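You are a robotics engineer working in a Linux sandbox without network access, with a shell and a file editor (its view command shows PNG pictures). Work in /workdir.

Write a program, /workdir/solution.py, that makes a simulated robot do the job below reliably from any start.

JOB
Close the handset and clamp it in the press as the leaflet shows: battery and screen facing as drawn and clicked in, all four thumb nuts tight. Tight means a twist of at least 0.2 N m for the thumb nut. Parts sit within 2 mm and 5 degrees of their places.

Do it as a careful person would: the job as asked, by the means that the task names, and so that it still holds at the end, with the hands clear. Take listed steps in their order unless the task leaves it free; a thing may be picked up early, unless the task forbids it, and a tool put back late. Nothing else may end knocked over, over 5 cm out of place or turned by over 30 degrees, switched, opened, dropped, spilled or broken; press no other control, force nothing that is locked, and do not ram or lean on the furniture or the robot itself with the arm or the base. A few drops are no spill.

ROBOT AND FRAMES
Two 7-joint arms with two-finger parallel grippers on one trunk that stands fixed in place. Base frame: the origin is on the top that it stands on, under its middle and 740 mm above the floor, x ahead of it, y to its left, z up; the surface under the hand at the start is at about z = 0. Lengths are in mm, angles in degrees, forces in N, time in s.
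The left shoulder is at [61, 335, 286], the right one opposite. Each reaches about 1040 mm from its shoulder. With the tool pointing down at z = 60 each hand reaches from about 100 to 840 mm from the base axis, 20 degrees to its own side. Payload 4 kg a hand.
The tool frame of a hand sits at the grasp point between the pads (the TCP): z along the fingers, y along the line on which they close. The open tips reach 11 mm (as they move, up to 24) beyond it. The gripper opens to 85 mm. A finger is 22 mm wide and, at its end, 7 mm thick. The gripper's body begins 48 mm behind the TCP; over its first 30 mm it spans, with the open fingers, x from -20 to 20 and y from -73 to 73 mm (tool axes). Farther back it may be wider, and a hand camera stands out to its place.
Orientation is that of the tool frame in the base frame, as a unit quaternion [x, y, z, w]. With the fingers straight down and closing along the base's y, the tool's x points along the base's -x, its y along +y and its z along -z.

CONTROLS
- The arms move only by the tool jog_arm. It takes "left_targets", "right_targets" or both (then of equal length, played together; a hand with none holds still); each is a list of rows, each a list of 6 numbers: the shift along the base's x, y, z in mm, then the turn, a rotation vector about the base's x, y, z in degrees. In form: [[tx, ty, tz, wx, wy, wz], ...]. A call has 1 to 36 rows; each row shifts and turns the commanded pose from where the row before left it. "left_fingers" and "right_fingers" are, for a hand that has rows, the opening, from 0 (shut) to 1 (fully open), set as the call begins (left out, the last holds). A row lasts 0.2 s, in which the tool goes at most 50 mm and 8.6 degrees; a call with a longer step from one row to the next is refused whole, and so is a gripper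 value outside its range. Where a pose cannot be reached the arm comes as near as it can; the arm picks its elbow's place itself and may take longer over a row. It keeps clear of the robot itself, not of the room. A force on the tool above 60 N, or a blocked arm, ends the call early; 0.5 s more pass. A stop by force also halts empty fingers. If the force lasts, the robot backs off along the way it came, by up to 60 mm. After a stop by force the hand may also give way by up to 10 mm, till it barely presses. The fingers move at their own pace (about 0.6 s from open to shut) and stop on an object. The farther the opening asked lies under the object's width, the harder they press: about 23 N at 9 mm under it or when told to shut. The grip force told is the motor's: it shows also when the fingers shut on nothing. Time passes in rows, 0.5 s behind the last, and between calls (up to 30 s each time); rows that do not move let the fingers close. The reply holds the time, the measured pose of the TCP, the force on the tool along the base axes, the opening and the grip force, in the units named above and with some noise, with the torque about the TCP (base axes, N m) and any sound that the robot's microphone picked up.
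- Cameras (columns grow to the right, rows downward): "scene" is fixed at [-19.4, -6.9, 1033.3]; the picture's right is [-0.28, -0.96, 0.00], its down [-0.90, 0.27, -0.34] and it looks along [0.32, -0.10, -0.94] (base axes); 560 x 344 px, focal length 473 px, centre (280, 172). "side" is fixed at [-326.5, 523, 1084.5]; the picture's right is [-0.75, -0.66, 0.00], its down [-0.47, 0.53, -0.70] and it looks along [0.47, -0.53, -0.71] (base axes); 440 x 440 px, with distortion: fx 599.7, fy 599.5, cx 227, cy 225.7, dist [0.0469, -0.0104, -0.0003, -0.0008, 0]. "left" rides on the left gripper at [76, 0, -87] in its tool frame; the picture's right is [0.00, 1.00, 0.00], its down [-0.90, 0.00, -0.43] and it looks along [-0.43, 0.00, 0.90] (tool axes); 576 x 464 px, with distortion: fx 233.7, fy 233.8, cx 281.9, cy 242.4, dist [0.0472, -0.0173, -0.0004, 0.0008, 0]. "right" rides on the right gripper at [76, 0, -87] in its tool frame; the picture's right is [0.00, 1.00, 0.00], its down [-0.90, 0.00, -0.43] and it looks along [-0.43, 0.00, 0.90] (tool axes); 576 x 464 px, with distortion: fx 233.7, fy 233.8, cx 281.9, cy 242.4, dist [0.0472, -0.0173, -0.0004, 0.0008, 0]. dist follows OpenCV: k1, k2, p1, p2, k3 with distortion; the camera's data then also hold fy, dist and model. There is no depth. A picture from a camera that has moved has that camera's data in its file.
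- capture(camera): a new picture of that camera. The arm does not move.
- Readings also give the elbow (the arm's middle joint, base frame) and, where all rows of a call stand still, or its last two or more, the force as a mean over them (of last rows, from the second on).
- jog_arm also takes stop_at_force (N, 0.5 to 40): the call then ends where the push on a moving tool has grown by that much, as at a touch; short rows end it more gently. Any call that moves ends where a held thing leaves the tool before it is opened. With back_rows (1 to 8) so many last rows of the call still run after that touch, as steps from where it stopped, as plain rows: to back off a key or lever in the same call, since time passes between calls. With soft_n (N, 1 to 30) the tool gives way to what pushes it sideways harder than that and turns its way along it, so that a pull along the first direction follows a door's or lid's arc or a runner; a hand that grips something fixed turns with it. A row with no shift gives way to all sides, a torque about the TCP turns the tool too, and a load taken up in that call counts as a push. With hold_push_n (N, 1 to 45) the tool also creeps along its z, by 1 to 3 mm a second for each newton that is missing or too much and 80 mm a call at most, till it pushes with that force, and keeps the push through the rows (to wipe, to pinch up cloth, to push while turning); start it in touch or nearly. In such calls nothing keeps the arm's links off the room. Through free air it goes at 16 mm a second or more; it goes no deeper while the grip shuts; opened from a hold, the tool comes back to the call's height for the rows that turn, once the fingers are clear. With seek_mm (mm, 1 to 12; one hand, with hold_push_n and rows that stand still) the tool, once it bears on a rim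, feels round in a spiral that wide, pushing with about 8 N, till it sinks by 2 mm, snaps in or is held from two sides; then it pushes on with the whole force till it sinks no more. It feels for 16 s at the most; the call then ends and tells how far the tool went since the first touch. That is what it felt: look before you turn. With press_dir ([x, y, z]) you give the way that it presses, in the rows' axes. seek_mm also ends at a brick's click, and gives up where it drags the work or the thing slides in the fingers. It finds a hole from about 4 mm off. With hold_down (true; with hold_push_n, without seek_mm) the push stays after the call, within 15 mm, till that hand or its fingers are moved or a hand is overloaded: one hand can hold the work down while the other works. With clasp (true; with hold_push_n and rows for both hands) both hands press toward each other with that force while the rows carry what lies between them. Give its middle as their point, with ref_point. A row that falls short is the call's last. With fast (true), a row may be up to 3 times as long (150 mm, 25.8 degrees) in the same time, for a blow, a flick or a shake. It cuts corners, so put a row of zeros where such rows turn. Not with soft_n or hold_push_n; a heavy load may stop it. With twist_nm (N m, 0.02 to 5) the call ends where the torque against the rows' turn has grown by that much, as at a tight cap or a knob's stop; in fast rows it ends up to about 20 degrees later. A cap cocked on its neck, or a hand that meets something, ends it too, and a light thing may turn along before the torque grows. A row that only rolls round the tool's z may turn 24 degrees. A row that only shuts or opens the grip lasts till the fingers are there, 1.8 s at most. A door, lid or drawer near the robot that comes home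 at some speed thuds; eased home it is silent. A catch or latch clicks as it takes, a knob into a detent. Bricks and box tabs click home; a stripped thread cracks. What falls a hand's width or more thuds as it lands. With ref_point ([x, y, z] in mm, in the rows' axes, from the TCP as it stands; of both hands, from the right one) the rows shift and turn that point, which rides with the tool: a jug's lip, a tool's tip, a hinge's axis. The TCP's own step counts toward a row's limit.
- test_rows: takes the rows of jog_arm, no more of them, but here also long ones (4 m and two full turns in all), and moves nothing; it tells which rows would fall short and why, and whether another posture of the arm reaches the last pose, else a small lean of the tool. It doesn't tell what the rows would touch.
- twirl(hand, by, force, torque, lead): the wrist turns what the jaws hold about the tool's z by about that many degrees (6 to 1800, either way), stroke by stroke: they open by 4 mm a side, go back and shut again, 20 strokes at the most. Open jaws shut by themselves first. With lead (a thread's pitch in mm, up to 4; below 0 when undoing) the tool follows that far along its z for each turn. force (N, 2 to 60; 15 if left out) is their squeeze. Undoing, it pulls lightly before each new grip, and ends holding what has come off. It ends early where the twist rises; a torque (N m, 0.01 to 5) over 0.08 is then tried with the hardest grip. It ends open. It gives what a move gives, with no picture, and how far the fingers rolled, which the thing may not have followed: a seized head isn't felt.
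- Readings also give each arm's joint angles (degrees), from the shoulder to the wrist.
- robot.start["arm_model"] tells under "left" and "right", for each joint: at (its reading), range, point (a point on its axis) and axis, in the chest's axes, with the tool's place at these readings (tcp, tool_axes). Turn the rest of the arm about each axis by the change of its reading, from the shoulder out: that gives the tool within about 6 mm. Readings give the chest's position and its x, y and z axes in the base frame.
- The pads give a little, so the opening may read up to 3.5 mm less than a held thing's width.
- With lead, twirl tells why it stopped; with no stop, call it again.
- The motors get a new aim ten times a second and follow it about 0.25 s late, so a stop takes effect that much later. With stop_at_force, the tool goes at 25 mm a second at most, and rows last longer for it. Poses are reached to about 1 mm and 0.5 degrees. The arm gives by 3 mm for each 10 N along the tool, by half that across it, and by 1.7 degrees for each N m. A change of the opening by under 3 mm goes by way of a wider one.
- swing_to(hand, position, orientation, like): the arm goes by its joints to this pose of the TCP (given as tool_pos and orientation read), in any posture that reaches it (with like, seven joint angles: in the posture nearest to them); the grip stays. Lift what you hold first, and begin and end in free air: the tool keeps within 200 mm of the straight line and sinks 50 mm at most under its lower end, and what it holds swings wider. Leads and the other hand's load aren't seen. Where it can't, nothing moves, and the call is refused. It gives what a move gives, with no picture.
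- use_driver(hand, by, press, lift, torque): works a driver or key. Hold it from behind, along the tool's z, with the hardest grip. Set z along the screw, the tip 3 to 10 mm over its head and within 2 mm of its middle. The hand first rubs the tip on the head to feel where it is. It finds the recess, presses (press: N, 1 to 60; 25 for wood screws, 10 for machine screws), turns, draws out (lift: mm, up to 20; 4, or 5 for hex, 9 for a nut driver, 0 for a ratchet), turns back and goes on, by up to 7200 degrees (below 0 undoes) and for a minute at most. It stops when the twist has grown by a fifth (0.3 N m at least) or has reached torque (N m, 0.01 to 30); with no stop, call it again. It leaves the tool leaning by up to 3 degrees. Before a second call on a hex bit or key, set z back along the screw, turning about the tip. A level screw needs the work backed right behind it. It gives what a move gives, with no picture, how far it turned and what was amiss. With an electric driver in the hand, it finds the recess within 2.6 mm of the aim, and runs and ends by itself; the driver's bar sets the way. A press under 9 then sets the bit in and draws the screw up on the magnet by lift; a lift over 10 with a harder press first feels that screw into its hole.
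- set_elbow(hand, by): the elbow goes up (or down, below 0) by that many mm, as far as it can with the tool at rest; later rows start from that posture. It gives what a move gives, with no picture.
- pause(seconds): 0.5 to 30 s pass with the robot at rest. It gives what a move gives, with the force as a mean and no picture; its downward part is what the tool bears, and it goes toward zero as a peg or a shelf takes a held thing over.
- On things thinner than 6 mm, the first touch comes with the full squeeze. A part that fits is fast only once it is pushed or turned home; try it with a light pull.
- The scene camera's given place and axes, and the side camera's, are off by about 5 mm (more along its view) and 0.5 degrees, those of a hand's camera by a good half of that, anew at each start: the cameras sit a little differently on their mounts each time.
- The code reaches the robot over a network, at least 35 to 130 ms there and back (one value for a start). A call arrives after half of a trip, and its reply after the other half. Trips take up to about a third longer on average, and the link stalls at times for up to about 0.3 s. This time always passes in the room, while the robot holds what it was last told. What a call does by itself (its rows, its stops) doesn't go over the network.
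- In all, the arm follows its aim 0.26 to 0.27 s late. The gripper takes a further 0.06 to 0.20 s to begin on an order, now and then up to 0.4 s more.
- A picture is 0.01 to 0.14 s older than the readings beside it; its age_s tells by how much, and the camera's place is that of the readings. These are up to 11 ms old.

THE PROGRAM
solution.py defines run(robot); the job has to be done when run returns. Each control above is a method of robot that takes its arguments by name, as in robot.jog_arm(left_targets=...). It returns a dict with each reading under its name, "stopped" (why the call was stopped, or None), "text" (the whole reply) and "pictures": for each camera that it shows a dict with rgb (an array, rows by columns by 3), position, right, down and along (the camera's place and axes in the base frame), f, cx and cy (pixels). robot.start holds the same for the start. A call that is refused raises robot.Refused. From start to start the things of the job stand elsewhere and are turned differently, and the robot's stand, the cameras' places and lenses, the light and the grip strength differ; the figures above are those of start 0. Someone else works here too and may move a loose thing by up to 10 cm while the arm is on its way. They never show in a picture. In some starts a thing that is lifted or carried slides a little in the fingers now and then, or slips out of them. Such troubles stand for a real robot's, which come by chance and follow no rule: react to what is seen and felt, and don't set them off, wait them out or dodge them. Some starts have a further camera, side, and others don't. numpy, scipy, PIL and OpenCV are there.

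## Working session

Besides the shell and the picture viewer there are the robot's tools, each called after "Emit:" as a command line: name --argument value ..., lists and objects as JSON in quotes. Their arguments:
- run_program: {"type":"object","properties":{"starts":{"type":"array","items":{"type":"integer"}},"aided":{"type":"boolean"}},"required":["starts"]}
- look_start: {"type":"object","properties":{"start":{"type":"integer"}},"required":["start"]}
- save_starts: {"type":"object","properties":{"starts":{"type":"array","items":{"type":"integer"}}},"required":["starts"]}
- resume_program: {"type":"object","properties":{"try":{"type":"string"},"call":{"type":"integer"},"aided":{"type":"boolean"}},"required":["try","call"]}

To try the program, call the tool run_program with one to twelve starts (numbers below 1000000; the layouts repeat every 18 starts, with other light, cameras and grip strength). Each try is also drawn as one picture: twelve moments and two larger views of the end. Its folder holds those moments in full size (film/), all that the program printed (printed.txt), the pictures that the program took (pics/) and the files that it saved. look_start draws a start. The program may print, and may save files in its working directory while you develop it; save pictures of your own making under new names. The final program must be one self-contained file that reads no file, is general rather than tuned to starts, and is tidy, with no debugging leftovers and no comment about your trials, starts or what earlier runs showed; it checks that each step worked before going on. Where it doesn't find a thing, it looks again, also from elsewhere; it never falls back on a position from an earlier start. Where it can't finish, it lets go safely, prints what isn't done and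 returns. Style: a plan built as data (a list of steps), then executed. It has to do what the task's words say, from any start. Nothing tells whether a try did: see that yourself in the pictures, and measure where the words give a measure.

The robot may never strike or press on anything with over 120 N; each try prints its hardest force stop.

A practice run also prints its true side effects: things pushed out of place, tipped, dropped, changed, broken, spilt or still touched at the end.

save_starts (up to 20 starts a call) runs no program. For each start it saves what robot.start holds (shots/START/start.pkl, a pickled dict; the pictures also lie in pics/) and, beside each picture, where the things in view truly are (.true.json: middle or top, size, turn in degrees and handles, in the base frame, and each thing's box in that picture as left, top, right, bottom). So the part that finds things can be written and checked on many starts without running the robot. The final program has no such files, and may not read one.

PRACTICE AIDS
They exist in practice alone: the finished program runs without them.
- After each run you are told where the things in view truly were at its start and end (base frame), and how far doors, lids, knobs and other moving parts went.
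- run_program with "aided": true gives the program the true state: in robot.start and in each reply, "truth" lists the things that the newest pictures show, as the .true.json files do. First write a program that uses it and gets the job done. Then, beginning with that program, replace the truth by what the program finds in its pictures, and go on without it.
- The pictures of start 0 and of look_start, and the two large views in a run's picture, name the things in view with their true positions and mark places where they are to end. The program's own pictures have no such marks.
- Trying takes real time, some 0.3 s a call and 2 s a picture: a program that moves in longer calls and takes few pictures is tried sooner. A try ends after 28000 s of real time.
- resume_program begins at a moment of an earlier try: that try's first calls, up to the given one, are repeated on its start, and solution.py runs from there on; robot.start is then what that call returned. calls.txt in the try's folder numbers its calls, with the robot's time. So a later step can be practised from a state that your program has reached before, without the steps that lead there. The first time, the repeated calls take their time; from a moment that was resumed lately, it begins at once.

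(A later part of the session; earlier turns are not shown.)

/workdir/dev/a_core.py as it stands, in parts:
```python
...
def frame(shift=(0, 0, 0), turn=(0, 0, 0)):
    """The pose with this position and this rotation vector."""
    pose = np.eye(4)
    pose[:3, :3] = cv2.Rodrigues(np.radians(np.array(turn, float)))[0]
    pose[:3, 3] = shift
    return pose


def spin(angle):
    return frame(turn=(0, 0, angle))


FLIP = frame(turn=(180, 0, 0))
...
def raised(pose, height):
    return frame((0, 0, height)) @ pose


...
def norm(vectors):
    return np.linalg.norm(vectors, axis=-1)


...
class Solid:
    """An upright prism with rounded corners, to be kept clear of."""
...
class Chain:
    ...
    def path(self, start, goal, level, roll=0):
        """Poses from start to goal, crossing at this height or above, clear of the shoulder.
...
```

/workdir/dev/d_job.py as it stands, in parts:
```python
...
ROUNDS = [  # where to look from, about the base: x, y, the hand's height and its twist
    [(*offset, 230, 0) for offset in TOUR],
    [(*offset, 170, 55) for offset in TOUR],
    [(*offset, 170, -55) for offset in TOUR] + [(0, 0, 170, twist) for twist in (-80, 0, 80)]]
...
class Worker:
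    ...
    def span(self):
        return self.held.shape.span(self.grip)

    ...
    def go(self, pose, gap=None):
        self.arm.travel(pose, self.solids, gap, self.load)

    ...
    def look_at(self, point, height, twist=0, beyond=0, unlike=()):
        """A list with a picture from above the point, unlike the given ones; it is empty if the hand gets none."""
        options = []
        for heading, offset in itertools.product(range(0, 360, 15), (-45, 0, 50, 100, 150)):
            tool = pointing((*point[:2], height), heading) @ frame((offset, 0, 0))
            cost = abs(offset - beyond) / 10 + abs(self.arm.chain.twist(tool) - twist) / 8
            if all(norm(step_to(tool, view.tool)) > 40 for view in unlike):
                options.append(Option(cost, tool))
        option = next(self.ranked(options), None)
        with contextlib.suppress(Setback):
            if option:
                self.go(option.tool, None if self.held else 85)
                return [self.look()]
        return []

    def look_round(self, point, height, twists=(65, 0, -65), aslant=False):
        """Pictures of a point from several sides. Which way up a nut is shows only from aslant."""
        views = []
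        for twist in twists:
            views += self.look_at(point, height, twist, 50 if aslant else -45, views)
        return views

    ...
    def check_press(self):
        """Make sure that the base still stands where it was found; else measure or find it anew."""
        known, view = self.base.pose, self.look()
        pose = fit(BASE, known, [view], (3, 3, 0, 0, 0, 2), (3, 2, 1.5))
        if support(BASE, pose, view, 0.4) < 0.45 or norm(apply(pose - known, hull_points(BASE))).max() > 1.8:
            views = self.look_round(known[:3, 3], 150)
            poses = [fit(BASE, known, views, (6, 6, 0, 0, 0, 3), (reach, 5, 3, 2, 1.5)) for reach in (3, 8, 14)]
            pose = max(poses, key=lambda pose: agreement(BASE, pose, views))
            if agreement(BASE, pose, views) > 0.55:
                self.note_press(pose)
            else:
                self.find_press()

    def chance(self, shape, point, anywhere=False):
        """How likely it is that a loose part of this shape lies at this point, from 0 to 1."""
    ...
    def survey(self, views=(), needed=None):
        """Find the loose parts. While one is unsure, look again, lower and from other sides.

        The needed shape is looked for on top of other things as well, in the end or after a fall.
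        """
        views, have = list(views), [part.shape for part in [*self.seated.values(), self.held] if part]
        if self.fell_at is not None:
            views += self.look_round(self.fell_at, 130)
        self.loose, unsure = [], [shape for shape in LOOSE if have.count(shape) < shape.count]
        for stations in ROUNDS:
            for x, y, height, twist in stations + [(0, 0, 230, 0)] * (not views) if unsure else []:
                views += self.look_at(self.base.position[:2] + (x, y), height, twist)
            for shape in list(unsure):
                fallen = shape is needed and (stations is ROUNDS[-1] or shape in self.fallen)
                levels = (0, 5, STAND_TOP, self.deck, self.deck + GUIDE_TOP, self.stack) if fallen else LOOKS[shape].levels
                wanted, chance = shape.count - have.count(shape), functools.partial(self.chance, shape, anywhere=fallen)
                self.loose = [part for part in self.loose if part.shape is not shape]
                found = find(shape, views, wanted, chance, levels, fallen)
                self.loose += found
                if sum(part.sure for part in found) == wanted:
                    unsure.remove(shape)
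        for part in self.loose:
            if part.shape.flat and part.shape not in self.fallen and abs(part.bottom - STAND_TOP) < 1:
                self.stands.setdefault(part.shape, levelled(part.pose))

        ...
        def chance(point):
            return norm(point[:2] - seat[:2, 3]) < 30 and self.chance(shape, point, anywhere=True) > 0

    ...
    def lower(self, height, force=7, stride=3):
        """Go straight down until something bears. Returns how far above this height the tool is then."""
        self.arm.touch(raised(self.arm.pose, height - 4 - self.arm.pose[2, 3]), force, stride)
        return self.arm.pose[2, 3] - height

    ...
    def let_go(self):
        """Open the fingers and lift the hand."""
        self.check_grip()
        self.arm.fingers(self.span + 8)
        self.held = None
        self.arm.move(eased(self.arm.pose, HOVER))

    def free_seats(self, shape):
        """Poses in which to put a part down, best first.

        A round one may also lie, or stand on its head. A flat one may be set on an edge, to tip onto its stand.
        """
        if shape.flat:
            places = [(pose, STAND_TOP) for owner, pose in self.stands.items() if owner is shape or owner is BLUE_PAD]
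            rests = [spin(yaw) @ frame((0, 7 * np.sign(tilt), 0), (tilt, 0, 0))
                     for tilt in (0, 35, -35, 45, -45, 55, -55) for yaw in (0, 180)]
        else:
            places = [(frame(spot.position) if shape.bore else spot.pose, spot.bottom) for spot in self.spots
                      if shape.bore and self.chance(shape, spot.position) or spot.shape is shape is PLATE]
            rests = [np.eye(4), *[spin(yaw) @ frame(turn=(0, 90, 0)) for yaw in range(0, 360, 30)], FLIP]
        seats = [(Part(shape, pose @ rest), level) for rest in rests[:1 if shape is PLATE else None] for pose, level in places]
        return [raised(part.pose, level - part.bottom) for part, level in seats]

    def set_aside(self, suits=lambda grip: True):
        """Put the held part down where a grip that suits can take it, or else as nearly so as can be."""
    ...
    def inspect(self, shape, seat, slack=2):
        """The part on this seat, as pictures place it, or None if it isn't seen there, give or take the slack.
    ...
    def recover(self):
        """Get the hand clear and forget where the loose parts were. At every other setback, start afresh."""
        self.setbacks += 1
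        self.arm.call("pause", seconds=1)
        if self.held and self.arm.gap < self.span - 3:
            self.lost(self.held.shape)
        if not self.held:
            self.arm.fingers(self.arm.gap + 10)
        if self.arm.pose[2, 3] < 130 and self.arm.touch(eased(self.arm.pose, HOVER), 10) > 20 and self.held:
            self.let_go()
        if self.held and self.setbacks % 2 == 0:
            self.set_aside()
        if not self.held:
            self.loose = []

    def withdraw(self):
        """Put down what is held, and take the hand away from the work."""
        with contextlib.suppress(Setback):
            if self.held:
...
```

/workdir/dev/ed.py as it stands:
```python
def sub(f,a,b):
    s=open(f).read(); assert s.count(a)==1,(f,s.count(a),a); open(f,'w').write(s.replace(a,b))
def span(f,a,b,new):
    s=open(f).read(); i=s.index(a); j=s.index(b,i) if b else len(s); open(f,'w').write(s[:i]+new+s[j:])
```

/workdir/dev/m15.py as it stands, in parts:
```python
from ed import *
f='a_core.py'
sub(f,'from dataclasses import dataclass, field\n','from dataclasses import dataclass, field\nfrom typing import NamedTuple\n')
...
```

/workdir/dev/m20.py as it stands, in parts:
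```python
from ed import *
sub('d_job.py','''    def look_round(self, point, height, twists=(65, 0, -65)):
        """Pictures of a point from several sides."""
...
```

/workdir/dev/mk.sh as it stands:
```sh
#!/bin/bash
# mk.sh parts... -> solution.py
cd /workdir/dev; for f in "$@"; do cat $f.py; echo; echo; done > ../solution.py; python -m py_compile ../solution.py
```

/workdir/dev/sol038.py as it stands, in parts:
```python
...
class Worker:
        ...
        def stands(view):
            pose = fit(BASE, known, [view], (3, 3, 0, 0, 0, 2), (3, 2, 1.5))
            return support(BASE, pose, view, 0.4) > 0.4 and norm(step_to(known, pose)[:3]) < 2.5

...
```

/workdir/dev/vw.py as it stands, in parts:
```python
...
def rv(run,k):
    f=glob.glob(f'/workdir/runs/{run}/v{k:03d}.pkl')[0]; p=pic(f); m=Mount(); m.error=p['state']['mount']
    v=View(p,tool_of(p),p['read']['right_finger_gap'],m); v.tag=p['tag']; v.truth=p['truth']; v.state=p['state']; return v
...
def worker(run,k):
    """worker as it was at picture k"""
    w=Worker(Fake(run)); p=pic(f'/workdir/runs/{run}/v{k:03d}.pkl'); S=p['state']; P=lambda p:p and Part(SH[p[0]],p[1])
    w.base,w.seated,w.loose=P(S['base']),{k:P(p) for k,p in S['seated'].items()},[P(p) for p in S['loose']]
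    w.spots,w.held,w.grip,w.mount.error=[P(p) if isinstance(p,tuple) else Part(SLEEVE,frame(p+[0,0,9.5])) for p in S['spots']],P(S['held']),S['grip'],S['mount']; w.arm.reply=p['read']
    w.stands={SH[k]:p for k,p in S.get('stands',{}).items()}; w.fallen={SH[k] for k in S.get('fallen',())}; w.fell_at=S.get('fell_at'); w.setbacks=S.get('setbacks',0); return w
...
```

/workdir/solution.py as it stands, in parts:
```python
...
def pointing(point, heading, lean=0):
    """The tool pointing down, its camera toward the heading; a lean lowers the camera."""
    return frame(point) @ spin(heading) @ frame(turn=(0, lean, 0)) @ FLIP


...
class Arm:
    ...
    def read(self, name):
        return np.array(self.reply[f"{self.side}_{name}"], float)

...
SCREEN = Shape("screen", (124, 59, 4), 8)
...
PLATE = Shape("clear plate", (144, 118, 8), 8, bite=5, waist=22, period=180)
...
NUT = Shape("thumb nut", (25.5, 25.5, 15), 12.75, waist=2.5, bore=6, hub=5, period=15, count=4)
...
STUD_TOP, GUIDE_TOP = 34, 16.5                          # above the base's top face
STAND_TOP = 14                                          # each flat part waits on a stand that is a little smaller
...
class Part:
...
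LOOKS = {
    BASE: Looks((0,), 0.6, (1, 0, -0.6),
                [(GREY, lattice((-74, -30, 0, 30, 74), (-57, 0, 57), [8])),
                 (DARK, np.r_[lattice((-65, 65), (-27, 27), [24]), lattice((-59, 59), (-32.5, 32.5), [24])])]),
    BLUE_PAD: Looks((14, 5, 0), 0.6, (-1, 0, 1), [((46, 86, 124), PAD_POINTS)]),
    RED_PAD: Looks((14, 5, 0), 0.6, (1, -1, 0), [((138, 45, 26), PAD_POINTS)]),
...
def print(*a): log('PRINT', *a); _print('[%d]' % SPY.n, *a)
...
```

```bash
cd /workdir/dev; cat > m23.py <<'E'
from ed import *
sub('d_job.py','''            views = self.look_round(known[:3, 3], 150)
''','''            views = self.look_round(known[:3, 3], 150) or [view]
''')
sub('d_job.py','''                self.set_aside()
        with contextlib.suppress(Setback):
            self.go(pointing(''','''                self.set_aside()
        with contextlib.suppress(Setback):
            if self.held:       # there was no free spot: rest it on what lies below
                self.lower(0, force=4, stride=5)
                self.let_go()
        with contextlib.suppress(Setback):
            self.go(pointing(''')
E
PYTHONPATH=. python m23.py; ./mk.sh a_core b_parts c_see d_job; cat > lint.py <<'E'
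import ast,re,collections
src=open('/workdir/solution.py').read(); tree=ast.parse(src)
for i,l in enumerate(src.split('\n'),1):
    if len(l)>120: print(i,len(l),l.strip()[:150])
    if l!=l.rstrip(): print('trailing',i)
words=collections.Counter(re.findall(r'[A-Za-z_]\w*',src))
print('once:',[n for n in {x.name for x in ast.walk(tree) if isinstance(x,(ast.FunctionDef,ast.ClassDef))}|{x.id for x in ast.walk(tree) if isinstance(x,ast.Name) and isinstance(x.ctx,ast.Store)}|{x.attr for x in ast.walk(tree) if isinstance(x,ast.Attribute) and isinstance(x.ctx,ast.Store)}|{a.asname or a.name for x in ast.walk(tree) if isinstance(x,(ast.Import,ast.ImportFrom)) for a in x.names} if words[n]==1])
for f in ast.walk(tree):
    if isinstance(f,ast.FunctionDef):
        loads={x.id for x in ast.walk(f) if isinstance(x,ast.Name) and isinstance(x.ctx,ast.Load)}
        un=({x.id for x in ast.walk(f) if isinstance(x,ast.Name) and isinstance(x.ctx,ast.Store)}|{a.arg for a in f.args.args})-loads-{'_','self'}
        if un: print('unused in',f.name,un)
print(len(src.split('\n')),'lines', 'blank runs',len(re.findall(r'\n{4,}',src)))
E
python lint.py
```

```text
282 121 for (radius, chosen), level in itertools.product(((280, [2]), (215, [1, 2, 3, 4]), (215, range(5))), levels[2:]):
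1067 121 return self.things + [Solid(raised(pose, -pose[2, 3]), (0.84 * shape.size[0], 0.77 * shape.width, 2 * STAND_TOP))
1203 123 levels = (0, 5, STAND_TOP, self.deck, self.deck + GUIDE_TOP, self.stack) if fallen else LOOKS[shape].levels
1312 124 options.append(Option(cost + 150 * abs(tool[2, 1]), tool, min(85, shape.span(grip) + 8), Part(shape, pose)))
1367 127 seats = [(Part(shape, pose @ rest), level) for rest in rests[:1 if shape is PLATE else None] for pose, level in places]
1407 121 error = min(errors, key=lambda error: abs(error[5]) + norm(error[3:5])) * [1, 1, 1, 1, 1, not shape.bore]
once: ['run']
unused in prepare {'step'}
1633 lines blank runs 0
```

```bash
cd /workdir/dev; cat > m24.py <<'E'
from ed import *
sub('a_core.py','''        for (radius, chosen), level in itertools.product(((280, [2]), (215, [1, 2, 3, 4]), (215, range(5))), levels[2:]):
''','''        detours = ((280, [2]), (215, [1, 2, 3, 4]), (215, range(5)))
        for (radius, chosen), level in itertools.product(detours, levels[2:]):
''')
sub('d_job.py','''        return self.things + [Solid(raised(pose, -pose[2, 3]), (0.84 * shape.size[0], 0.77 * shape.width, 2 * STAND_TOP))
                              for shape, pose in self.stands.items()]
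''','''        stands = [Solid(raised(pose, -pose[2, 3]), (0.84 * shape.size[0], 0.77 * shape.width, 2 * STAND_TOP))
                  for shape, pose in self.stands.items()]
        return self.things + stands
''')
sub('d_job.py','''                levels = (0, 5, STAND_TOP, self.deck, self.deck + GUIDE_TOP, self.stack) if fallen else LOOKS[shape].levels
''','''                levels = any_level if fallen else LOOKS[shape].levels
''')
sub('d_job.py','''        for stations in ROUNDS:
''','''        any_level = (0, 5, STAND_TOP, self.deck, self.deck + GUIDE_TOP, self.stack)
        for stations in ROUNDS:
''')
sub('d_job.py','''        options = []
        for (cost, seat), end, angle''','''        options, gap = [], min(85, shape.span(grip) + 8)
        for (cost, seat), end, angle''')
sub('d_job.py','''tool, min(85, shape.span(grip) + 8), Part(shape, pose)))''','''tool, gap, Part(shape, pose)))''')
sub('d_job.py','''        else:
            places = [(frame(spot.position) if shape.bore else spot.pose, spot.bottom) for spot in self.spots
                      if shape.bore and self.chance(shape, spot.position) or spot.shape is shape is PLATE]
            rests = [np.eye(4), *[spin(yaw) @ frame(turn=(0, 90, 0)) for yaw in range(0, 360, 30)], FLIP]
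        seats = [(Part(shape, pose @ rest), level) for rest in rests[:1 if shape is PLATE else None] for pose, level in places]
''','''        elif shape is PLATE:
            places, rests = [(spot.pose, spot.bottom) for spot in self.spots if spot.shape is PLATE], [np.eye(4)]
        else:
            places = [(frame(spot.position), spot.bottom) for spot in self.spots if self.chance(shape, spot.position)]
            rests = [np.eye(4), *[spin(yaw) @ frame(turn=(0, 90, 0)) for yaw in range(0, 360, 30)], FLIP]
        seats = [(Part(shape, pose @ rest), level) for rest in rests for pose, level in places]
''')
sub('d_job.py','''                error = min(errors, key=lambda error: abs(error[5]) + norm(error[3:5])) * [1, 1, 1, 1, 1, not shape.bore]
''','''                error = min(errors, key=lambda error: abs(error[5]) + norm(error[3:5]))
                error[5] *= not shape.bore
''')
E
PYTHONPATH=. python m24.py; ./mk.sh a_core b_parts c_see d_job; python lint.py; cp ../solution.py sol044.py; python - <<'E'
import sys; sys.path.insert(0,'/workdir/dev')
from vw import *
w=worker('043_start63',7); print(len(w.solids),[len(w.free_seats(s)) for s in (NUT,PLATE,SCREEN)])
V=[rv('042_start71',k) for k in (73,74,75)]; w=worker('042_start71',73); w.look_round=lambda *a,**k:V
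print(w.setbacks,w.inspect(PLATE,w.base.pose@frame((0,0,31))).position)
E
```

```text
once: ['run']
unused in prepare {'step'}
1638 lines blank runs 0
37 [154, 1, 28]
1 [ 344.53 -104.35   39.  ]
```

Emit:
run_program --starts '[100,101,102,103,104,105,106,107,108,109,110,111]'

```text
start 100: the program ran to its end; ended at 1551 s after 585 calls; force stops 0; side effects: none; picture: runs/044_start100/film.png
truly, at the start (base frame, mm): press base middle [345.0, -55.0, 25.0], turned -90.0 degrees; blue silicone pad middle [280.0, 65.0, 16.0], turned -90.0 degrees; red silicone pad middle [427.0, 155.0, 17.0], turned -90.0 degrees; open handset middle [427.0, 65.0, 17.0], turned -90.0 degrees; press plate middle [423.0, -240.0, 22.0], turned -90.0 degrees; stop sleeve middle [268.0, -214.0, 15.0], turned -164.0 degrees; stop sleeve middle [193.0, -94.0, 10.0], turned 41.0 degrees; stop sleeve middle [161.0, -57.0, 10.0], turned -142.0 degrees; stop sleeve middle [304.0, -260.0, 15.0], turned 113.0 degrees; long battery middle [353.0, 230.0, 16.0], turned -90.0 degrees; new screen middle [280.0, 155.0, 16.0], turned -90.0 degrees; thumb nut middle [475.0, -58.0, 8.0], turned 71.0 degrees; thumb nut middle [119.0, 39.0, 8.0], turned 62.0 degrees; thumb nut middle [256.0, -154.0, 13.0], turned 88.0 degrees; thumb nut middle [353.0, -336.0, 13.0], turned -125.0 degrees; leaflet middle [614.0, -55.0, 133.0], turned -90.0 degrees
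truly, at the end (base frame, mm): press base middle [344.0, -57.0, 25.0], turned -90.0 degrees; blue silicone pad middle [345.0, -57.0, 18.0], turned -90.0 degrees; red silicone pad middle [345.0, -57.0, 32.0], turned -90.0 degrees; open handset middle [345.0, -57.0, 23.0], turned -90.0 degrees; press plate middle [343.0, -57.0, 52.0], turned -90.0 degrees; stop sleeve middle [396.0, -105.0, 26.0], turned 78.0 degrees; stop sleeve middle [293.0, -105.0, 26.0], turned 69.0 degrees; stop sleeve middle [292.0, -9.0, 26.0], turned -117.0 degrees; stop sleeve middle [397.0, -9.0, 26.0], turned -165.0 degrees; long battery middle [341.0, -65.0, 24.0], turned -90.0 degrees; new screen middle [345.0, -57.0, 28.0], turned -90.0 degrees; thumb nut middle [292.0, -9.0, 51.0], turned 68.0 degrees; thumb nut middle [396.0, -105.0, 51.0], turned -20.0 degrees; thumb nut middle [292.0, -105.0, 51.0], turned 55.0 degrees; thumb nut middle [396.0, -9.0, 51.0], turned -99.0 degrees; grey cloth tray middle [350.0, -590.0, 15.0], turned -90.0 degrees
screw on nut 4: the fingers did not get hold of the thumb nut
The handset is closed and clamped.

start 101: the program ran to its end; ended at 1563 s after 550 calls; force stops 0; side effects: none; picture: runs/044_start101/film.png
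truly, at the start (base frame, mm): press base middle [345.0, -105.0, 25.0], turned -90.0 degrees; blue silicone pad middle [240.0, 23.0, 16.0], turned -90.0 degrees; red silicone pad middle [387.0, 112.0, 17.0], turned -90.0 degrees; open handset middle [387.0, 22.0, 17.0], turned -90.0 degrees; press plate middle [417.0, -354.0, 22.0], turned 28.0 degrees; stop sleeve middle [108.0, -168.0, 10.0], turned 142.0 degrees; stop sleeve middle [390.0, -226.0, 15.0], turned 57.0 degrees; stop sleeve middle [241.0, -195.0, 15.0], turned -75.0 degrees; stop sleeve middle [438.0, -201.0, 15.0], turned 88.0 degrees; long battery middle [314.0, 188.0, 16.0], turned -90.0 degrees; new screen middle [240.0, 113.0, 16.0], turned -90.0 degrees; thumb nut middle [211.0, -84.0, 8.0], turned -36.0 degrees; thumb nut middle [302.0, -379.0, 13.0], turned -82.0 degrees; thumb nut middle [202.0, -412.0, 10.0], turned -138.0 degrees; thumb nut middle [110.0, -220.0, 8.0], turned 70.0 degrees; leaflet middle [614.0, -105.0, 133.0], turned -90.0 degrees
truly, at the end (base frame, mm): press base middle [346.0, -105.0, 25.0], turned -90.0 degrees; blue silicone pad middle [346.0, -105.0, 18.0], turned -91.0 degrees; red silicone pad middle [346.0, -105.0, 32.0], turned -91.0 degrees; open handset middle [346.0, -105.0, 23.0], turned -90.0 degrees; press plate middle [346.0, -105.0, 52.0], turned 90.0 degrees; stop sleeve middle [397.0, -154.0, 26.0], turned 7.0 degrees; stop sleeve middle [398.0, -58.0, 26.0], turned 127.0 degrees; stop sleeve middle [294.0, -56.0, 26.0], turned -20.0 degrees; stop sleeve middle [293.0, -153.0, 26.0], turned 161.0 degrees; long battery middle [342.0, -113.0, 24.0], turned -90.0 degrees; new screen middle [346.0, -105.0, 28.0], turned -90.0 degrees; thumb nut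 middle [398.0, -57.0, 51.0], turned -76.0 degrees; thumb nut middle [293.0, -153.0, 51.0], turned -65.0 degrees; thumb nut middle [397.0, -153.0, 51.0], turned -155.0 degrees; thumb nut middle [294.0, -57.0, 51.0], turned 42.0 degrees; grey cloth tray middle [350.0, -640.0, 15.0], turned -90.0 degrees
The handset is closed and clamped.

start 102: the program ran to its end; ended at 1614 s after 589 calls; force stops 0; side effects: none; picture: runs/044_start102/film.png
truly, at the start (base frame, mm): press base middle [345.0, -55.0, 25.0], turned -90.0 degrees; blue silicone pad middle [231.0, 83.0, 16.0], turned -94.0 degrees; red silicone pad middle [384.0, 163.0, 17.0], turned -94.0 degrees; open handset middle [378.0, 73.0, 17.0], turned -94.0 degrees; press plate middle [419.0, -302.0, 22.0], turned -180.0 degrees; stop sleeve middle [298.0, -368.0, 7.0], turned 178.0 degrees; stop sleeve middle [225.0, -279.0, 15.0], turned 107.0 degrees; stop sleeve middle [476.0, -56.0, 10.0], turned 130.0 degrees; stop sleeve middle [311.0, -191.0, 15.0], turned 104.0 degrees; long battery middle [315.0, 243.0, 16.0], turned -94.0 degrees; new screen middle [237.0, 173.0, 16.0], turned -94.0 degrees; thumb nut middle [134.0, -98.0, 8.0], turned 89.0 degrees; thumb nut middle [271.0, -314.0, 13.0], turned 57.0 degrees; thumb nut middle [240.0, -175.0, 13.0], turned 7.0 degrees; thumb nut middle [77.0, -250.0, 8.0], turned 20.0 degrees; leaflet middle [614.0, -55.0, 133.0], turned -90.0 degrees
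truly, at the end (base frame, mm): press base middle [345.0, -55.0, 25.0], turned -90.0 degrees; blue silicone pad middle [345.0, -56.0, 18.0], turned -90.0 degrees; red silicone pad middle [345.0, -55.0, 32.0], turned -90.0 degrees; open handset middle [345.0, -55.0, 23.0], turned -90.0 degrees; press plate middle [345.0, -55.0, 52.0], turned -90.0 degrees; stop sleeve middle [398.0, -103.0, 26.0], turned -145.0 degrees; stop sleeve middle [293.0, -7.0, 26.0], turned 154.0 degrees; stop sleeve middle [397.0, -8.0, 26.0], turned 178.0 degrees; stop sleeve middle [294.0, -103.0, 26.0], turned -155.0 degrees; long battery middle [341.0, -64.0, 24.0], turned -90.0 degrees; new screen middle [345.0, -55.0, 28.0], turned -90.0 degrees; thumb nut middle [293.0, -103.0, 51.0], turned 35.0 degrees; thumb nut middle [293.0, -7.0, 51.0], turned 87.0 degrees; thumb nut middle [397.0, -7.0, 51.0], turned 7.0 degrees; thumb nut middle [397.0, -103.0, 51.0], turned 48.0 degrees; grey cloth tray middle [350.0, -590.0, 15.0], turned -90.0 degrees
The handset is closed and clamped.

start 103: the program ran to its end; ended at 3463 s after 1552 calls; force stops 0; side effects: none; picture: runs/044_start103/film.png
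truly, at the start (base frame, mm): press base middle [295.0, -55.0, 25.0], turned -90.0 degrees; blue silicone pad middle [230.0, 65.0, 16.0], turned -90.0 degrees; red silicone pad middle [377.0, 155.0, 17.0], turned -90.0 degrees; open handset middle [377.0, 65.0, 17.0], turned -90.0 degrees; press plate middle [361.0, -313.0, 22.0], turned 8.0 degrees; stop sleeve middle [105.0, -164.0, 10.0], turned 103.0 degrees; stop sleeve middle [209.0, -183.0, 15.0], turned 42.0 degrees; stop sleeve middle [114.0, -128.0, 10.0], turned 147.0 degrees; stop sleeve middle [296.0, -156.0, 15.0], turned 108.0 degrees; long battery middle [303.0, 230.0, 16.0], turned -90.0 degrees; new screen middle [230.0, 155.0, 16.0], turned -90.0 degrees; thumb nut middle [88.0, -46.0, 8.0], turned 47.0 degrees; thumb nut middle [257.0, -195.0, 13.0], turned -73.0 degrees; thumb nut middle [159.0, -85.0, 8.0], turned -46.0 degrees; thumb nut middle [232.0, -284.0, 13.0], turned -155.0 degrees; leaflet middle [567.0, -71.0, 133.0], turned -90.0 degrees
truly, at the end (base frame, mm): press base middle [295.0, -55.0, 25.0], turned -89.0 degrees; blue silicone pad middle [295.0, -55.0, 18.0], turned -89.0 degrees; red silicone pad middle [295.0, -55.0, 32.0], turned -89.0 degrees; open handset middle [295.0, -55.0, 23.0], turned -89.0 degrees; press plate middle [295.0, -54.0, 52.0], turned 91.0 degrees; stop sleeve middle [347.0, -102.0, 26.0], turned -9.0 degrees; stop sleeve middle [243.0, -104.0, 26.0], turned -80.0 degrees; stop sleeve middle [243.0, -7.0, 26.0], turned -176.0 degrees; stop sleeve middle [347.0, -7.0, 26.0], turned 161.0 degrees; long battery middle [292.0, -63.0, 24.0], turned -89.0 degrees; new screen middle [295.0, -55.0, 28.0], turned -89.0 degrees; thumb nut middle [244.0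, -103.0, 51.0], turned 14.0 degrees; thumb nut middle [347.0, -6.0, 51.0], turned -70.0 degrees; thumb nut middle [212.0, -182.0, 13.0], turned 76.0 degrees; thumb nut middle [243.0, -7.0, 51.0], turned 174.0 degrees; grey cloth tray middle [300.0, -590.0, 15.0], turned -90.0 degrees
screw on nut 1: the part slipped out of the fingers
screw on nut 4: the part slipped out of the fingers
screw on nut 4: the thumb nut is not where it was seen
screw on nut 4: the thumb nut is not where it was seen
screw on nut 4: the thumb nut is not where it was seen
screw on nut 4: no grip brings the thumb nut to its place
screw on nut 4: no grip brings the thumb nut to its place
screw on nut 4: the thumb nut is not where it was seen
screw on nut 4: the thumb nut is not where it was seen
Not done: screw on nut 4; tighten nut 1; tighten nut 2; tighten nut 3; tighten nut 4

start 104: the program ran to its end; ended at 1606 s after 586 calls; force stops 0; side effects: none; picture: runs/044_start104/film.png
truly, at the start (base frame, mm): press base middle [345.0, -105.0, 25.0], turned -90.0 degrees; blue silicone pad middle [274.0, 23.0, 16.0], turned -91.0 degrees; red silicone pad middle [422.0, 112.0, 17.0], turned -91.0 degrees; open handset middle [421.0, 22.0, 17.0], turned -91.0 degrees; press plate middle [389.0, -300.0, 22.0], turned 0.0 degrees; stop sleeve middle [218.0, -109.0, 10.0], turned 7.0 degrees; stop sleeve middle [106.0, -206.0, 10.0], turned 140.0 degrees; stop sleeve middle [98.0, -138.0, 10.0], turned 26.0 degrees; stop sleeve middle [204.0, -389.0, 15.0], turned -121.0 degrees; long battery middle [348.0, 188.0, 16.0], turned -91.0 degrees; new screen middle [275.0, 113.0, 16.0], turned -91.0 degrees; thumb nut middle [228.0, -252.0, 13.0], turned 11.0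 degrees; thumb nut middle [127.0, -44.0, 8.0], turned 53.0 degrees; thumb nut middle [139.0, -132.0, 8.0], turned -26.0 degrees; thumb nut middle [298.0, -337.0, 13.0], turned -140.0 degrees; leaflet middle [614.0, -105.0, 133.0], turned -90.0 degrees
truly, at the end (base frame, mm): press base middle [345.0, -105.0, 25.0], turned -90.0 degrees; blue silicone pad middle [346.0, -105.0, 18.0], turned -90.0 degrees; red silicone pad middle [345.0, -105.0, 32.0], turned -90.0 degrees; open handset middle [345.0, -105.0, 23.0], turned -90.0 degrees; press plate middle [345.0, -104.0, 52.0], turned 90.0 degrees; stop sleeve middle [397.0, -58.0, 26.0], turned 21.0 degrees; stop sleeve middle [397.0, -152.0, 26.0], turned 42.0 degrees; stop sleeve middle [293.0, -152.0, 26.0], turned -156.0 degrees; stop sleeve middle [294.0, -56.0, 26.0], turned -55.0 degrees; long battery middle [341.0, -113.0, 24.0], turned -90.0 degrees; new screen middle [345.0, -105.0, 28.0], turned -90.0 degrees; thumb nut middle [397.0, -153.0, 51.0], turned -47.0 degrees; thumb nut middle [397.0, -57.0, 51.0], turned -32.0 degrees; thumb nut middle [293.0, -57.0, 51.0], turned -79.0 degrees; thumb nut middle [293.0, -153.0, 51.0], turned -154.0 degrees; grey cloth tray middle [350.0, -640.0, 15.0], turned -90.0 degrees
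screw on nut 2: the part slipped out of the fingers
The handset is closed and clamped.

start 105: the program ran to its end; ended at 1638 s after 559 calls; force stops 0; side effects: none; picture: runs/044_start105/film.png
truly, at the start (base frame, mm): press base middle [345.0, -205.0, 25.0], turned -90.0 degrees; blue silicone pad middle [190.0, -81.0, 16.0], turned -88.0 degrees; red silicone pad middle [333.0, 15.0, 17.0], turned -88.0 degrees; open handset middle [336.0, -75.0, 17.0], turned -88.0 degrees; press plate middle [409.0, -436.0, 22.0], turned -165.0 degrees; stop sleeve middle [236.0, -196.0, 10.0], turned 31.0 degrees; stop sleeve middle [455.0, -202.0, 10.0], turned -61.0 degrees; stop sleeve middle [257.0, -411.0, 15.0], turned -7.0 degrees; stop sleeve middle [134.0, -443.0, 10.0], turned -42.0 degrees; long battery middle [256.0, 87.0, 16.0], turned -88.0 degrees; new screen middle [186.0, 9.0, 16.0], turned -88.0 degrees; thumb nut middle [463.0, -107.0, 8.0], turned 54.0 degrees; thumb nut middle [172.0, -236.0, 8.0], turned 146.0 degrees; thumb nut middle [215.0, -334.0, 13.0], turned 176.0 degrees; thumb nut middle [123.0, -396.0, 8.0], turned 59.0 degrees; parts board middle [353.0, -395.0, 3.0], turned -90.0 degrees
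truly, at the end (base frame, mm): press base middle [345.0, -205.0, 25.0], turned -90.0 degrees; blue silicone pad middle [345.0, -205.0, 18.0], turned -90.0 degrees; red silicone pad middle [345.0, -206.0, 32.0], turned -90.0 degrees; open handset middle [345.0, -205.0, 23.0], turned -90.0 degrees; press plate middle [346.0, -205.0, 52.0], turned -90.0 degrees; stop sleeve middle [293.0, -254.0, 26.0], turned -70.0 degrees; stop sleeve middle [397.0, -157.0, 26.0], turned 22.0 degrees; stop sleeve middle [293.0, -157.0, 26.0], turned 112.0 degrees; stop sleeve middle [397.0, -253.0, 26.0], turned -37.0 degrees; long battery middle [341.0, -213.0, 24.0], turned -90.0 degrees; new screen middle [345.0, -205.0, 28.0], turned -90.0 degrees; thumb nut middle [397.0, -157.0, 51.0], turned 31.0 degrees; thumb nut middle [293.0, -157.0, 51.0], turned 53.0 degrees; thumb nut middle [293.0, -253.0, 51.0], turned 107.0 degrees; thumb nut middle [397.0, -253.0, 51.0], turned 149.0 degrees; parts board middle [353.0, -395.0, 3.0], turned -90.0 degrees
The handset is closed and clamped.

start 106: the program ran to its end; ended at 1566 s after 529 calls; force stops 0; side effects: none; picture: runs/044_start106/film.png
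truly, at the start (base frame, mm): press base middle [345.0, -405.0, 25.0], turned -90.0 degrees; blue silicone pad middle [237.0, -261.0, 16.0], turned -91.0 degrees; red silicone pad middle [386.0, -174.0, 17.0], turned -91.0 degrees; open handset middle [384.0, -264.0, 17.0], turned -91.0 degrees; press plate middle [418.0, -648.0, 22.0], turned 93.0 degrees; stop sleeve middle [132.0, -579.0, 10.0], turned -157.0 degrees; stop sleeve middle [451.0, -361.0, 10.0], turned 92.0 degrees; stop sleeve middle [185.0, -608.0, 10.0], turned -86.0 degrees; stop sleeve middle [143.0, -436.0, 10.0], turned 88.0 degrees; long battery middle [313.0, -98.0, 16.0], turned -91.0 degrees; new screen middle [239.0, -171.0, 16.0], turned -91.0 degrees; thumb nut middle [303.0, -510.0, 13.0], turned 33.0 degrees; thumb nut middle [99.0, -679.0, 8.0], turned -4.0 degrees; thumb nut middle [111.0, -500.0, 8.0], turned 114.0 degrees; thumb nut middle [210.0, -432.0, 8.0], turned -59.0 degrees; leaflet middle [574.0, 170.0, 133.0], turned -90.0 degrees
truly, at the end (base frame, mm): press base middle [344.0, -406.0, 25.0], turned -90.0 degrees; blue silicone pad middle [345.0, -406.0, 18.0], turned -90.0 degrees; red silicone pad middle [345.0, -406.0, 32.0], turned -90.0 degrees; open handset middle [345.0, -406.0, 23.0], turned -90.0 degrees; press plate middle [345.0, -406.0, 52.0], turned 90.0 degrees; stop sleeve middle [293.0, -357.0, 26.0], turned -7.0 degrees; stop sleeve middle [396.0, -359.0, 26.0], turned 2.0 degrees; stop sleeve middle [292.0, -454.0, 26.0], turned -115.0 degrees; stop sleeve middle [396.0, -454.0, 26.0], turned 73.0 degrees; long battery middle [341.0, -414.0, 24.0], turned -90.0 degrees; new screen middle [345.0, -406.0, 28.0], turned -90.0 degrees; thumb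 nut middle [397.0, -358.0, 51.0], turned 39.0 degrees; thumb nut middle [292.0, -454.0, 51.0], turned 25.0 degrees; thumb nut middle [396.0, -454.0, 51.0], turned 138.0 degrees; thumb nut middle [293.0, -358.0, 51.0], turned -7.0 degrees; parts board middle [353.0, -595.0, 3.0], turned -90.0 degrees
The handset is closed and clamped.

start 107: the program ran to its end; ended at 1644 s after 566 calls; force stops 0; side effects: none; picture: runs/044_start107/film.png
truly, at the start (base frame, mm): press base middle [345.0, -105.0, 25.0], turned -90.0 degrees; blue silicone pad middle [253.0, 39.0, 16.0], turned -94.0 degrees; red silicone pad middle [406.0, 118.0, 17.0], turned -94.0 degrees; open handset middle [400.0, 28.0, 17.0], turned -94.0 degrees; press plate middle [411.0, -375.0, 22.0], turned 99.0 degrees; stop sleeve middle [151.0, -171.0, 10.0], turned 70.0 degrees; stop sleeve middle [171.0, -275.0, 10.0], turned -125.0 degrees; stop sleeve middle [153.0, -338.0, 10.0], turned -8.0 degrees; stop sleeve middle [424.0, -280.0, 15.0], turned 142.0 degrees; long battery middle [338.0, 198.0, 16.0], turned -94.0 degrees; new screen middle [259.0, 128.0, 16.0], turned -94.0 degrees; thumb nut middle [111.0, -193.0, 8.0], turned 94.0 degrees; thumb nut middle [483.0, -185.0, 13.0], turned 118.0 degrees; thumb nut middle [196.0, -188.0, 10.0], turned 161.0 degrees; thumb nut middle [286.0, -268.0, 13.0], turned -104.0 degrees; leaflet middle [614.0, -105.0, 133.0], turned -90.0 degrees
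truly, at the end (base frame, mm): press base middle [345.0, -105.0, 25.0], turned -90.0 degrees; blue silicone pad middle [345.0, -105.0, 18.0], turned -90.0 degrees; red silicone pad middle [345.0, -105.0, 32.0], turned -89.0 degrees; open handset middle [345.0, -105.0, 23.0], turned -89.0 degrees; press plate middle [344.0, -106.0, 52.0], turned 90.0 degrees; stop sleeve middle [293.0, -154.0, 26.0], turned -63.0 degrees; stop sleeve middle [293.0, -58.0, 26.0], turned -95.0 degrees; stop sleeve middle [397.0, -152.0, 26.0], turned -73.0 degrees; stop sleeve middle [396.0, -57.0, 26.0], turned -144.0 degrees; long battery middle [341.0, -114.0, 24.0], turned -89.0 degrees; new screen middle [345.0, -105.0, 28.0], turned -89.0 degrees; thumb nut middle [293.0, -57.0, 51.0], turned 72.0 degrees; thumb nut middle [397.0, -57.0, 51.0], turned 115.0 degrees; thumb nut middle [398.0, -153.0, 51.0], turned -170.0 degrees; thumb nut middle [294.0, -153.0, 51.0], turned -113.0 degrees; grey cloth tray middle [350.0, -640.0, 15.0], turned -90.0 degrees
The handset is closed and clamped.

start 108: the program ran to its end; ended at 1604 s after 592 calls; force stops 0; side effects: none; picture: runs/044_start108/film.png
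truly, at the start (base frame, mm): press base middle [345.0, -105.0, 25.0], turned -90.0 degrees; blue silicone pad middle [278.0, 20.0, 16.0], turned -87.0 degrees; red silicone pad middle [420.0, 118.0, 17.0], turned -87.0 degrees; open handset middle [425.0, 28.0, 17.0], turned -87.0 degrees; press plate middle [403.0, -300.0, 22.0], turned -99.0 degrees; stop sleeve middle [262.0, -195.0, 15.0], turned -117.0 degrees; stop sleeve middle [194.0, -283.0, 7.0], turned 82.0 degrees; stop sleeve middle [286.0, -304.0, 15.0], turned 47.0 degrees; stop sleeve middle [447.0, -417.0, 10.0], turned -161.0 degrees; long battery middle [342.0, 188.0, 16.0], turned -87.0 degrees; new screen middle [273.0, 110.0, 16.0], turned -87.0 degrees; thumb nut middle [225.0, -401.0, 13.0], turned 144.0 degrees; thumb nut middle [106.0, -137.0, 8.0], turned -44.0 degrees; thumb nut middle [169.0, -84.0, 8.0], turned 9.0 degrees; thumb nut middle [147.0, -311.0, 8.0], turned 63.0 degrees; leaflet middle [614.0, -105.0, 133.0], turned -90.0 degrees
truly, at the end (base frame, mm): press base middle [345.0, -105.0, 25.0], turned -90.0 degrees; blue silicone pad middle [345.0, -105.0, 18.0], turned -90.0 degrees; red silicone pad middle [345.0, -105.0, 32.0], turned -90.0 degrees; open handset middle [345.0, -105.0, 23.0], turned -90.0 degrees; press plate middle [345.0, -104.0, 52.0], turned -90.0 degrees; stop sleeve middle [294.0, -153.0, 26.0], turned -67.0 degrees; stop sleeve middle [397.0, -153.0, 26.0], turned -174.0 degrees; stop sleeve middle [293.0, -58.0, 26.0], turned 149.0 degrees; stop sleeve middle [396.0, -57.0, 26.0], turned -62.0 degrees; long battery middle [341.0, -113.0, 24.0], turned -90.0 degrees; new screen middle [345.0, -105.0, 28.0], turned -90.0 degrees; thumb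 nut middle [293.0, -57.0, 51.0], turned 172.0 degrees; thumb nut middle [293.0, -153.0, 51.0], turned -105.0 degrees; thumb nut middle [397.0, -57.0, 51.0], turned -33.0 degrees; thumb nut middle [397.0, -153.0, 51.0], turned 162.0 degrees; grey cloth tray middle [350.0, -640.0, 15.0], turned -90.0 degrees
The handset is closed and clamped.

start 109: the program ran to its end; ended at 1634 s after 550 calls; force stops 0; side effects: none; picture: runs/044_start109/film.png
truly, at the start (base frame, mm): press base middle [295.0, -155.0, 25.0], turned -90.0 degrees; blue silicone pad middle [140.0, -22.0, 16.0], turned -89.0 degrees; red silicone pad middle [285.0, 70.0, 17.0], turned -89.0 degrees; open handset middle [287.0, -20.0, 17.0], turned -89.0 degrees; press plate middle [357.0, -336.0, 22.0], turned -109.0 degrees; stop sleeve middle [129.0, -162.0, 10.0], turned 15.0 degrees; stop sleeve middle [221.0, -403.0, 15.0], turned 93.0 degrees; stop sleeve middle [3.0, -433.0, 10.0], turned -37.0 degrees; stop sleeve middle [80.0, -445.0, 10.0], turned -30.0 degrees; long battery middle [210.0, 144.0, 16.0], turned -89.0 degrees; new screen middle [138.0, 68.0, 16.0], turned -89.0 degrees; thumb nut middle [196.0, -306.0, 13.0], turned 46.0 degrees; thumb nut middle [119.0, -200.0, 8.0], turned 176.0 degrees; thumb nut middle [417.0, -179.0, 8.0], turned -142.0 degrees; thumb nut middle [364.0, -465.0, 8.0], turned 108.0 degrees; leaflet middle [564.0, -155.0, 133.0], turned -90.0 degrees
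truly, at the end (base frame, mm): press base middle [295.0, -155.0, 25.0], turned -90.0 degrees; blue silicone pad middle [295.0, -155.0, 18.0], turned -90.0 degrees; red silicone pad middle [295.0, -154.0, 32.0], turned -90.0 degrees; open handset middle [295.0, -155.0, 23.0], turned -90.0 degrees; press plate middle [295.0, -154.0, 52.0], turned -90.0 degrees; stop sleeve middle [243.0, -203.0, 26.0], turned -72.0 degrees; stop sleeve middle [347.0, -107.0, 26.0], turned -172.0 degrees; stop sleeve middle [347.0, -203.0, 26.0], turned -3.0 degrees; long battery middle [291.0, -163.0, 24.0], turned -91.0 degrees; new screen middle [295.0, -155.0, 28.0], turned -90.0 degrees; thumb nut middle [243.0, -106.0, 51.0], turned 36.0 degrees; thumb nut middle [347.0, -203.0, 51.0], turned 106.0 degrees; thumb nut middle [243.0, -202.0, 51.0], turned -168.0 degrees; thumb nut middle [347.0, -107.0, 51.0], turned 171.0 degrees; grey cloth tray middle [300.0, -690.0, 15.0], turned -90.0 degrees; parts board middle [303.0, -345.0, 3.0], turned -90.0 degrees
The handset is closed and clamped.

start 110: the program ran to its end; ended at 1588 s after 544 calls; force stops 0; side effects: none; picture: runs/044_start110/film.png
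truly, at the start (base frame, mm): press base middle [345.0, -105.0, 25.0], turned -90.0 degrees; blue silicone pad middle [280.0, 15.0, 16.0], turned -90.0 degrees; red silicone pad middle [427.0, 105.0, 17.0], turned -90.0 degrees; open handset middle [427.0, 15.0, 17.0], turned -90.0 degrees; press plate middle [423.0, -290.0, 22.0], turned -90.0 degrees; stop sleeve middle [465.0, -101.0, 10.0], turned -85.0 degrees; stop sleeve middle [345.0, -384.0, 15.0], turned -23.0 degrees; stop sleeve middle [188.0, -134.0, 10.0], turned 162.0 degrees; stop sleeve middle [231.0, -89.0, 10.0], turned 86.0 degrees; long battery middle [353.0, 180.0, 16.0], turned -90.0 degrees; new screen middle [280.0, 105.0, 16.0], turned -90.0 degrees; thumb nut middle [152.0, -236.0, 8.0], turned 83.0 degrees; thumb nut middle [117.0, -103.0, 8.0], turned -161.0 degrees; thumb nut middle [185.0, -82.0, 8.0], turned 17.0 degrees; thumb nut middle [240.0, -293.0, 13.0], turned -108.0 degrees; parts board middle [353.0, 87.0, 7.0], turned -90.0 degrees
truly, at the end (base frame, mm): press base middle [345.0, -105.0, 25.0], turned -90.0 degrees; blue silicone pad middle [345.0, -105.0, 18.0], turned -90.0 degrees; red silicone pad middle [345.0, -104.0, 32.0], turned -90.0 degrees; open handset middle [345.0, -104.0, 23.0], turned -90.0 degrees; press plate middle [345.0, -105.0, 52.0], turned -90.0 degrees; stop sleeve middle [397.0, -57.0, 26.0], turned -16.0 degrees; stop sleeve middle [293.0, -153.0, 26.0], turned 70.0 degrees; stop sleeve middle [397.0, -152.0, 26.0], turned 33.0 degrees; stop sleeve middle [293.0, -57.0, 26.0], turned 130.0 degrees; long battery middle [341.0, -113.0, 24.0], turned -91.0 degrees; new screen middle [345.0, -104.0, 28.0], turned -90.0 degrees; thumb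 nut middle [397.0, -153.0, 51.0], turned 69.0 degrees; thumb nut middle [293.0, -153.0, 51.0], turned 122.0 degrees; thumb nut middle [397.0, -57.0, 51.0], turned -27.0 degrees; thumb nut middle [293.0, -57.0, 51.0], turned -20.0 degrees; grey cloth tray middle [350.0, -640.0, 15.0], turned -90.0 degrees
The handset is closed and clamped.

start 111: the program ran to its end; ended at 1516 s after 546 calls; force stops 0; side effects: none; picture: runs/044_start111/film.png
truly, at the start (base frame, mm): press base middle [345.0, -105.0, 25.0], turned -90.0 degrees; blue silicone pad middle [280.0, 15.0, 16.0], turned -90.0 degrees; red silicone pad middle [427.0, 105.0, 17.0], turned -90.0 degrees; open handset middle [427.0, 15.0, 17.0], turned -90.0 degrees; press plate middle [423.0, -290.0, 22.0], turned -90.0 degrees; stop sleeve middle [309.0, -389.0, 15.0], turned -144.0 degrees; stop sleeve middle [194.0, -69.0, 10.0], turned 126.0 degrees; stop sleeve middle [108.0, -162.0, 10.0], turned 37.0 degrees; stop sleeve middle [155.0, -234.0, 10.0], turned 50.0 degrees; long battery middle [353.0, 180.0, 16.0], turned -90.0 degrees; new screen middle [280.0, 105.0, 16.0], turned -90.0 degrees; thumb nut middle [136.0, -87.0, 8.0], turned 127.0 degrees; thumb nut middle [481.0, -135.0, 8.0], turned -51.0 degrees; thumb nut middle [265.0, -414.0, 10.0], turned 17.0 degrees; thumb nut middle [90.0, -207.0, 8.0], turned 115.0 degrees; leaflet middle [614.0, -105.0, 133.0], turned -90.0 degrees
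truly, at the end (base frame, mm): press base middle [345.0, -106.0, 25.0], turned -91.0 degrees; blue silicone pad middle [345.0, -106.0, 18.0], turned -91.0 degrees; red silicone pad middle [346.0, -106.0, 32.0], turned -91.0 degrees; open handset middle [346.0, -106.0, 23.0], turned -91.0 degrees; press plate middle [344.0, -105.0, 52.0], turned -91.0 degrees; stop sleeve middle [398.0, -58.0, 26.0], turned -37.0 degrees; stop sleeve middle [292.0, -153.0, 26.0], turned 156.0 degrees; stop sleeve middle [294.0, -58.0, 26.0], turned 63.0 degrees; stop sleeve middle [397.0, -155.0, 26.0], turned -47.0 degrees; long battery middle [342.0, -114.0, 24.0], turned -91.0 degrees; new screen middle [346.0, -106.0, 28.0], turned -91.0 degrees; thumb nut middle [398.0, -59.0, 51.0], turned 73.0 degrees; thumb nut middle [293.0, -154.0, 51.0], turned -76.0 degrees; thumb nut middle [294.0, -58.0, 51.0], turned 115.0 degrees; thumb nut middle [397.0, -155.0, 51.0], turned 72.0 degrees; grey cloth tray middle [350.0, -640.0, 15.0], turned -90.0 degrees
The handset is closed and clamped.
```

View /workdir/runs/044_start109/film.png

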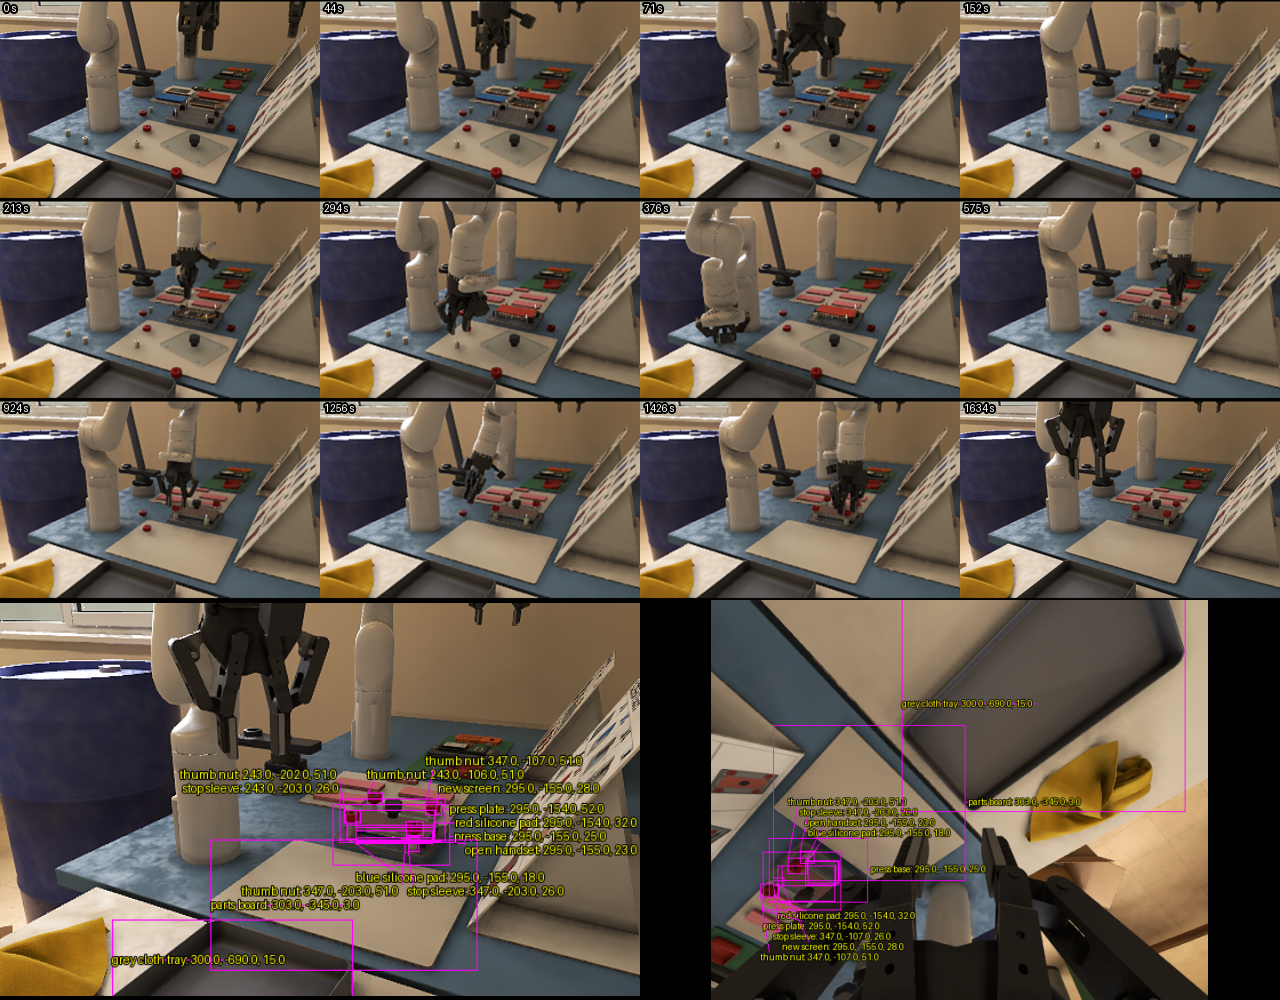

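```bash
cd /workdir/runs/044_start103; ls; ls pics | wc -l; ls pics | head -8; ls film; wc -l calls.txt; grep -n -i "left the tool\|slip" calls.txt | cut -c1-250; sed -n 1,4p calls.txt | cut -c1-300; cat pics/$(ls pics | grep json | tail -1) | head -c 900
```

```text
calls.txt
film
film.png
pics
printed.txt
solution.py
712
000_left.json
000_left.png
000_right.json
000_right.png
000_scene.json
000_scene.png
000_side.json
000_side.png
00_0s.png
01_50s.png
02_146s.png
03_243s.png
04_383s.png
05_638s.png
06_1151s.png
07_1480s.png
08_1820s.png
09_2239s.png
10_2934s.png
11_3463s.png
1552 calls.txt
1 3.0 s jog_arm
2 11.1 s swing_to
3 11.9 s jog_arm
4 13.1 s pause
{"position": [195.2, 169.4, 316.4], "right": [0.966, -0.2586, 0.0014], "down": [-0.2338, -0.8714, 0.4311], "along": [-0.1103, -0.4168, -0.9023], "f": 233.7, "cx": 281.9, "cy": 242.4, "fy": 233.8, "dist": [0.0472, -0.0173, -0.0004, 0.0008, 0], "model": "radial", "age_s": 0.066}
```

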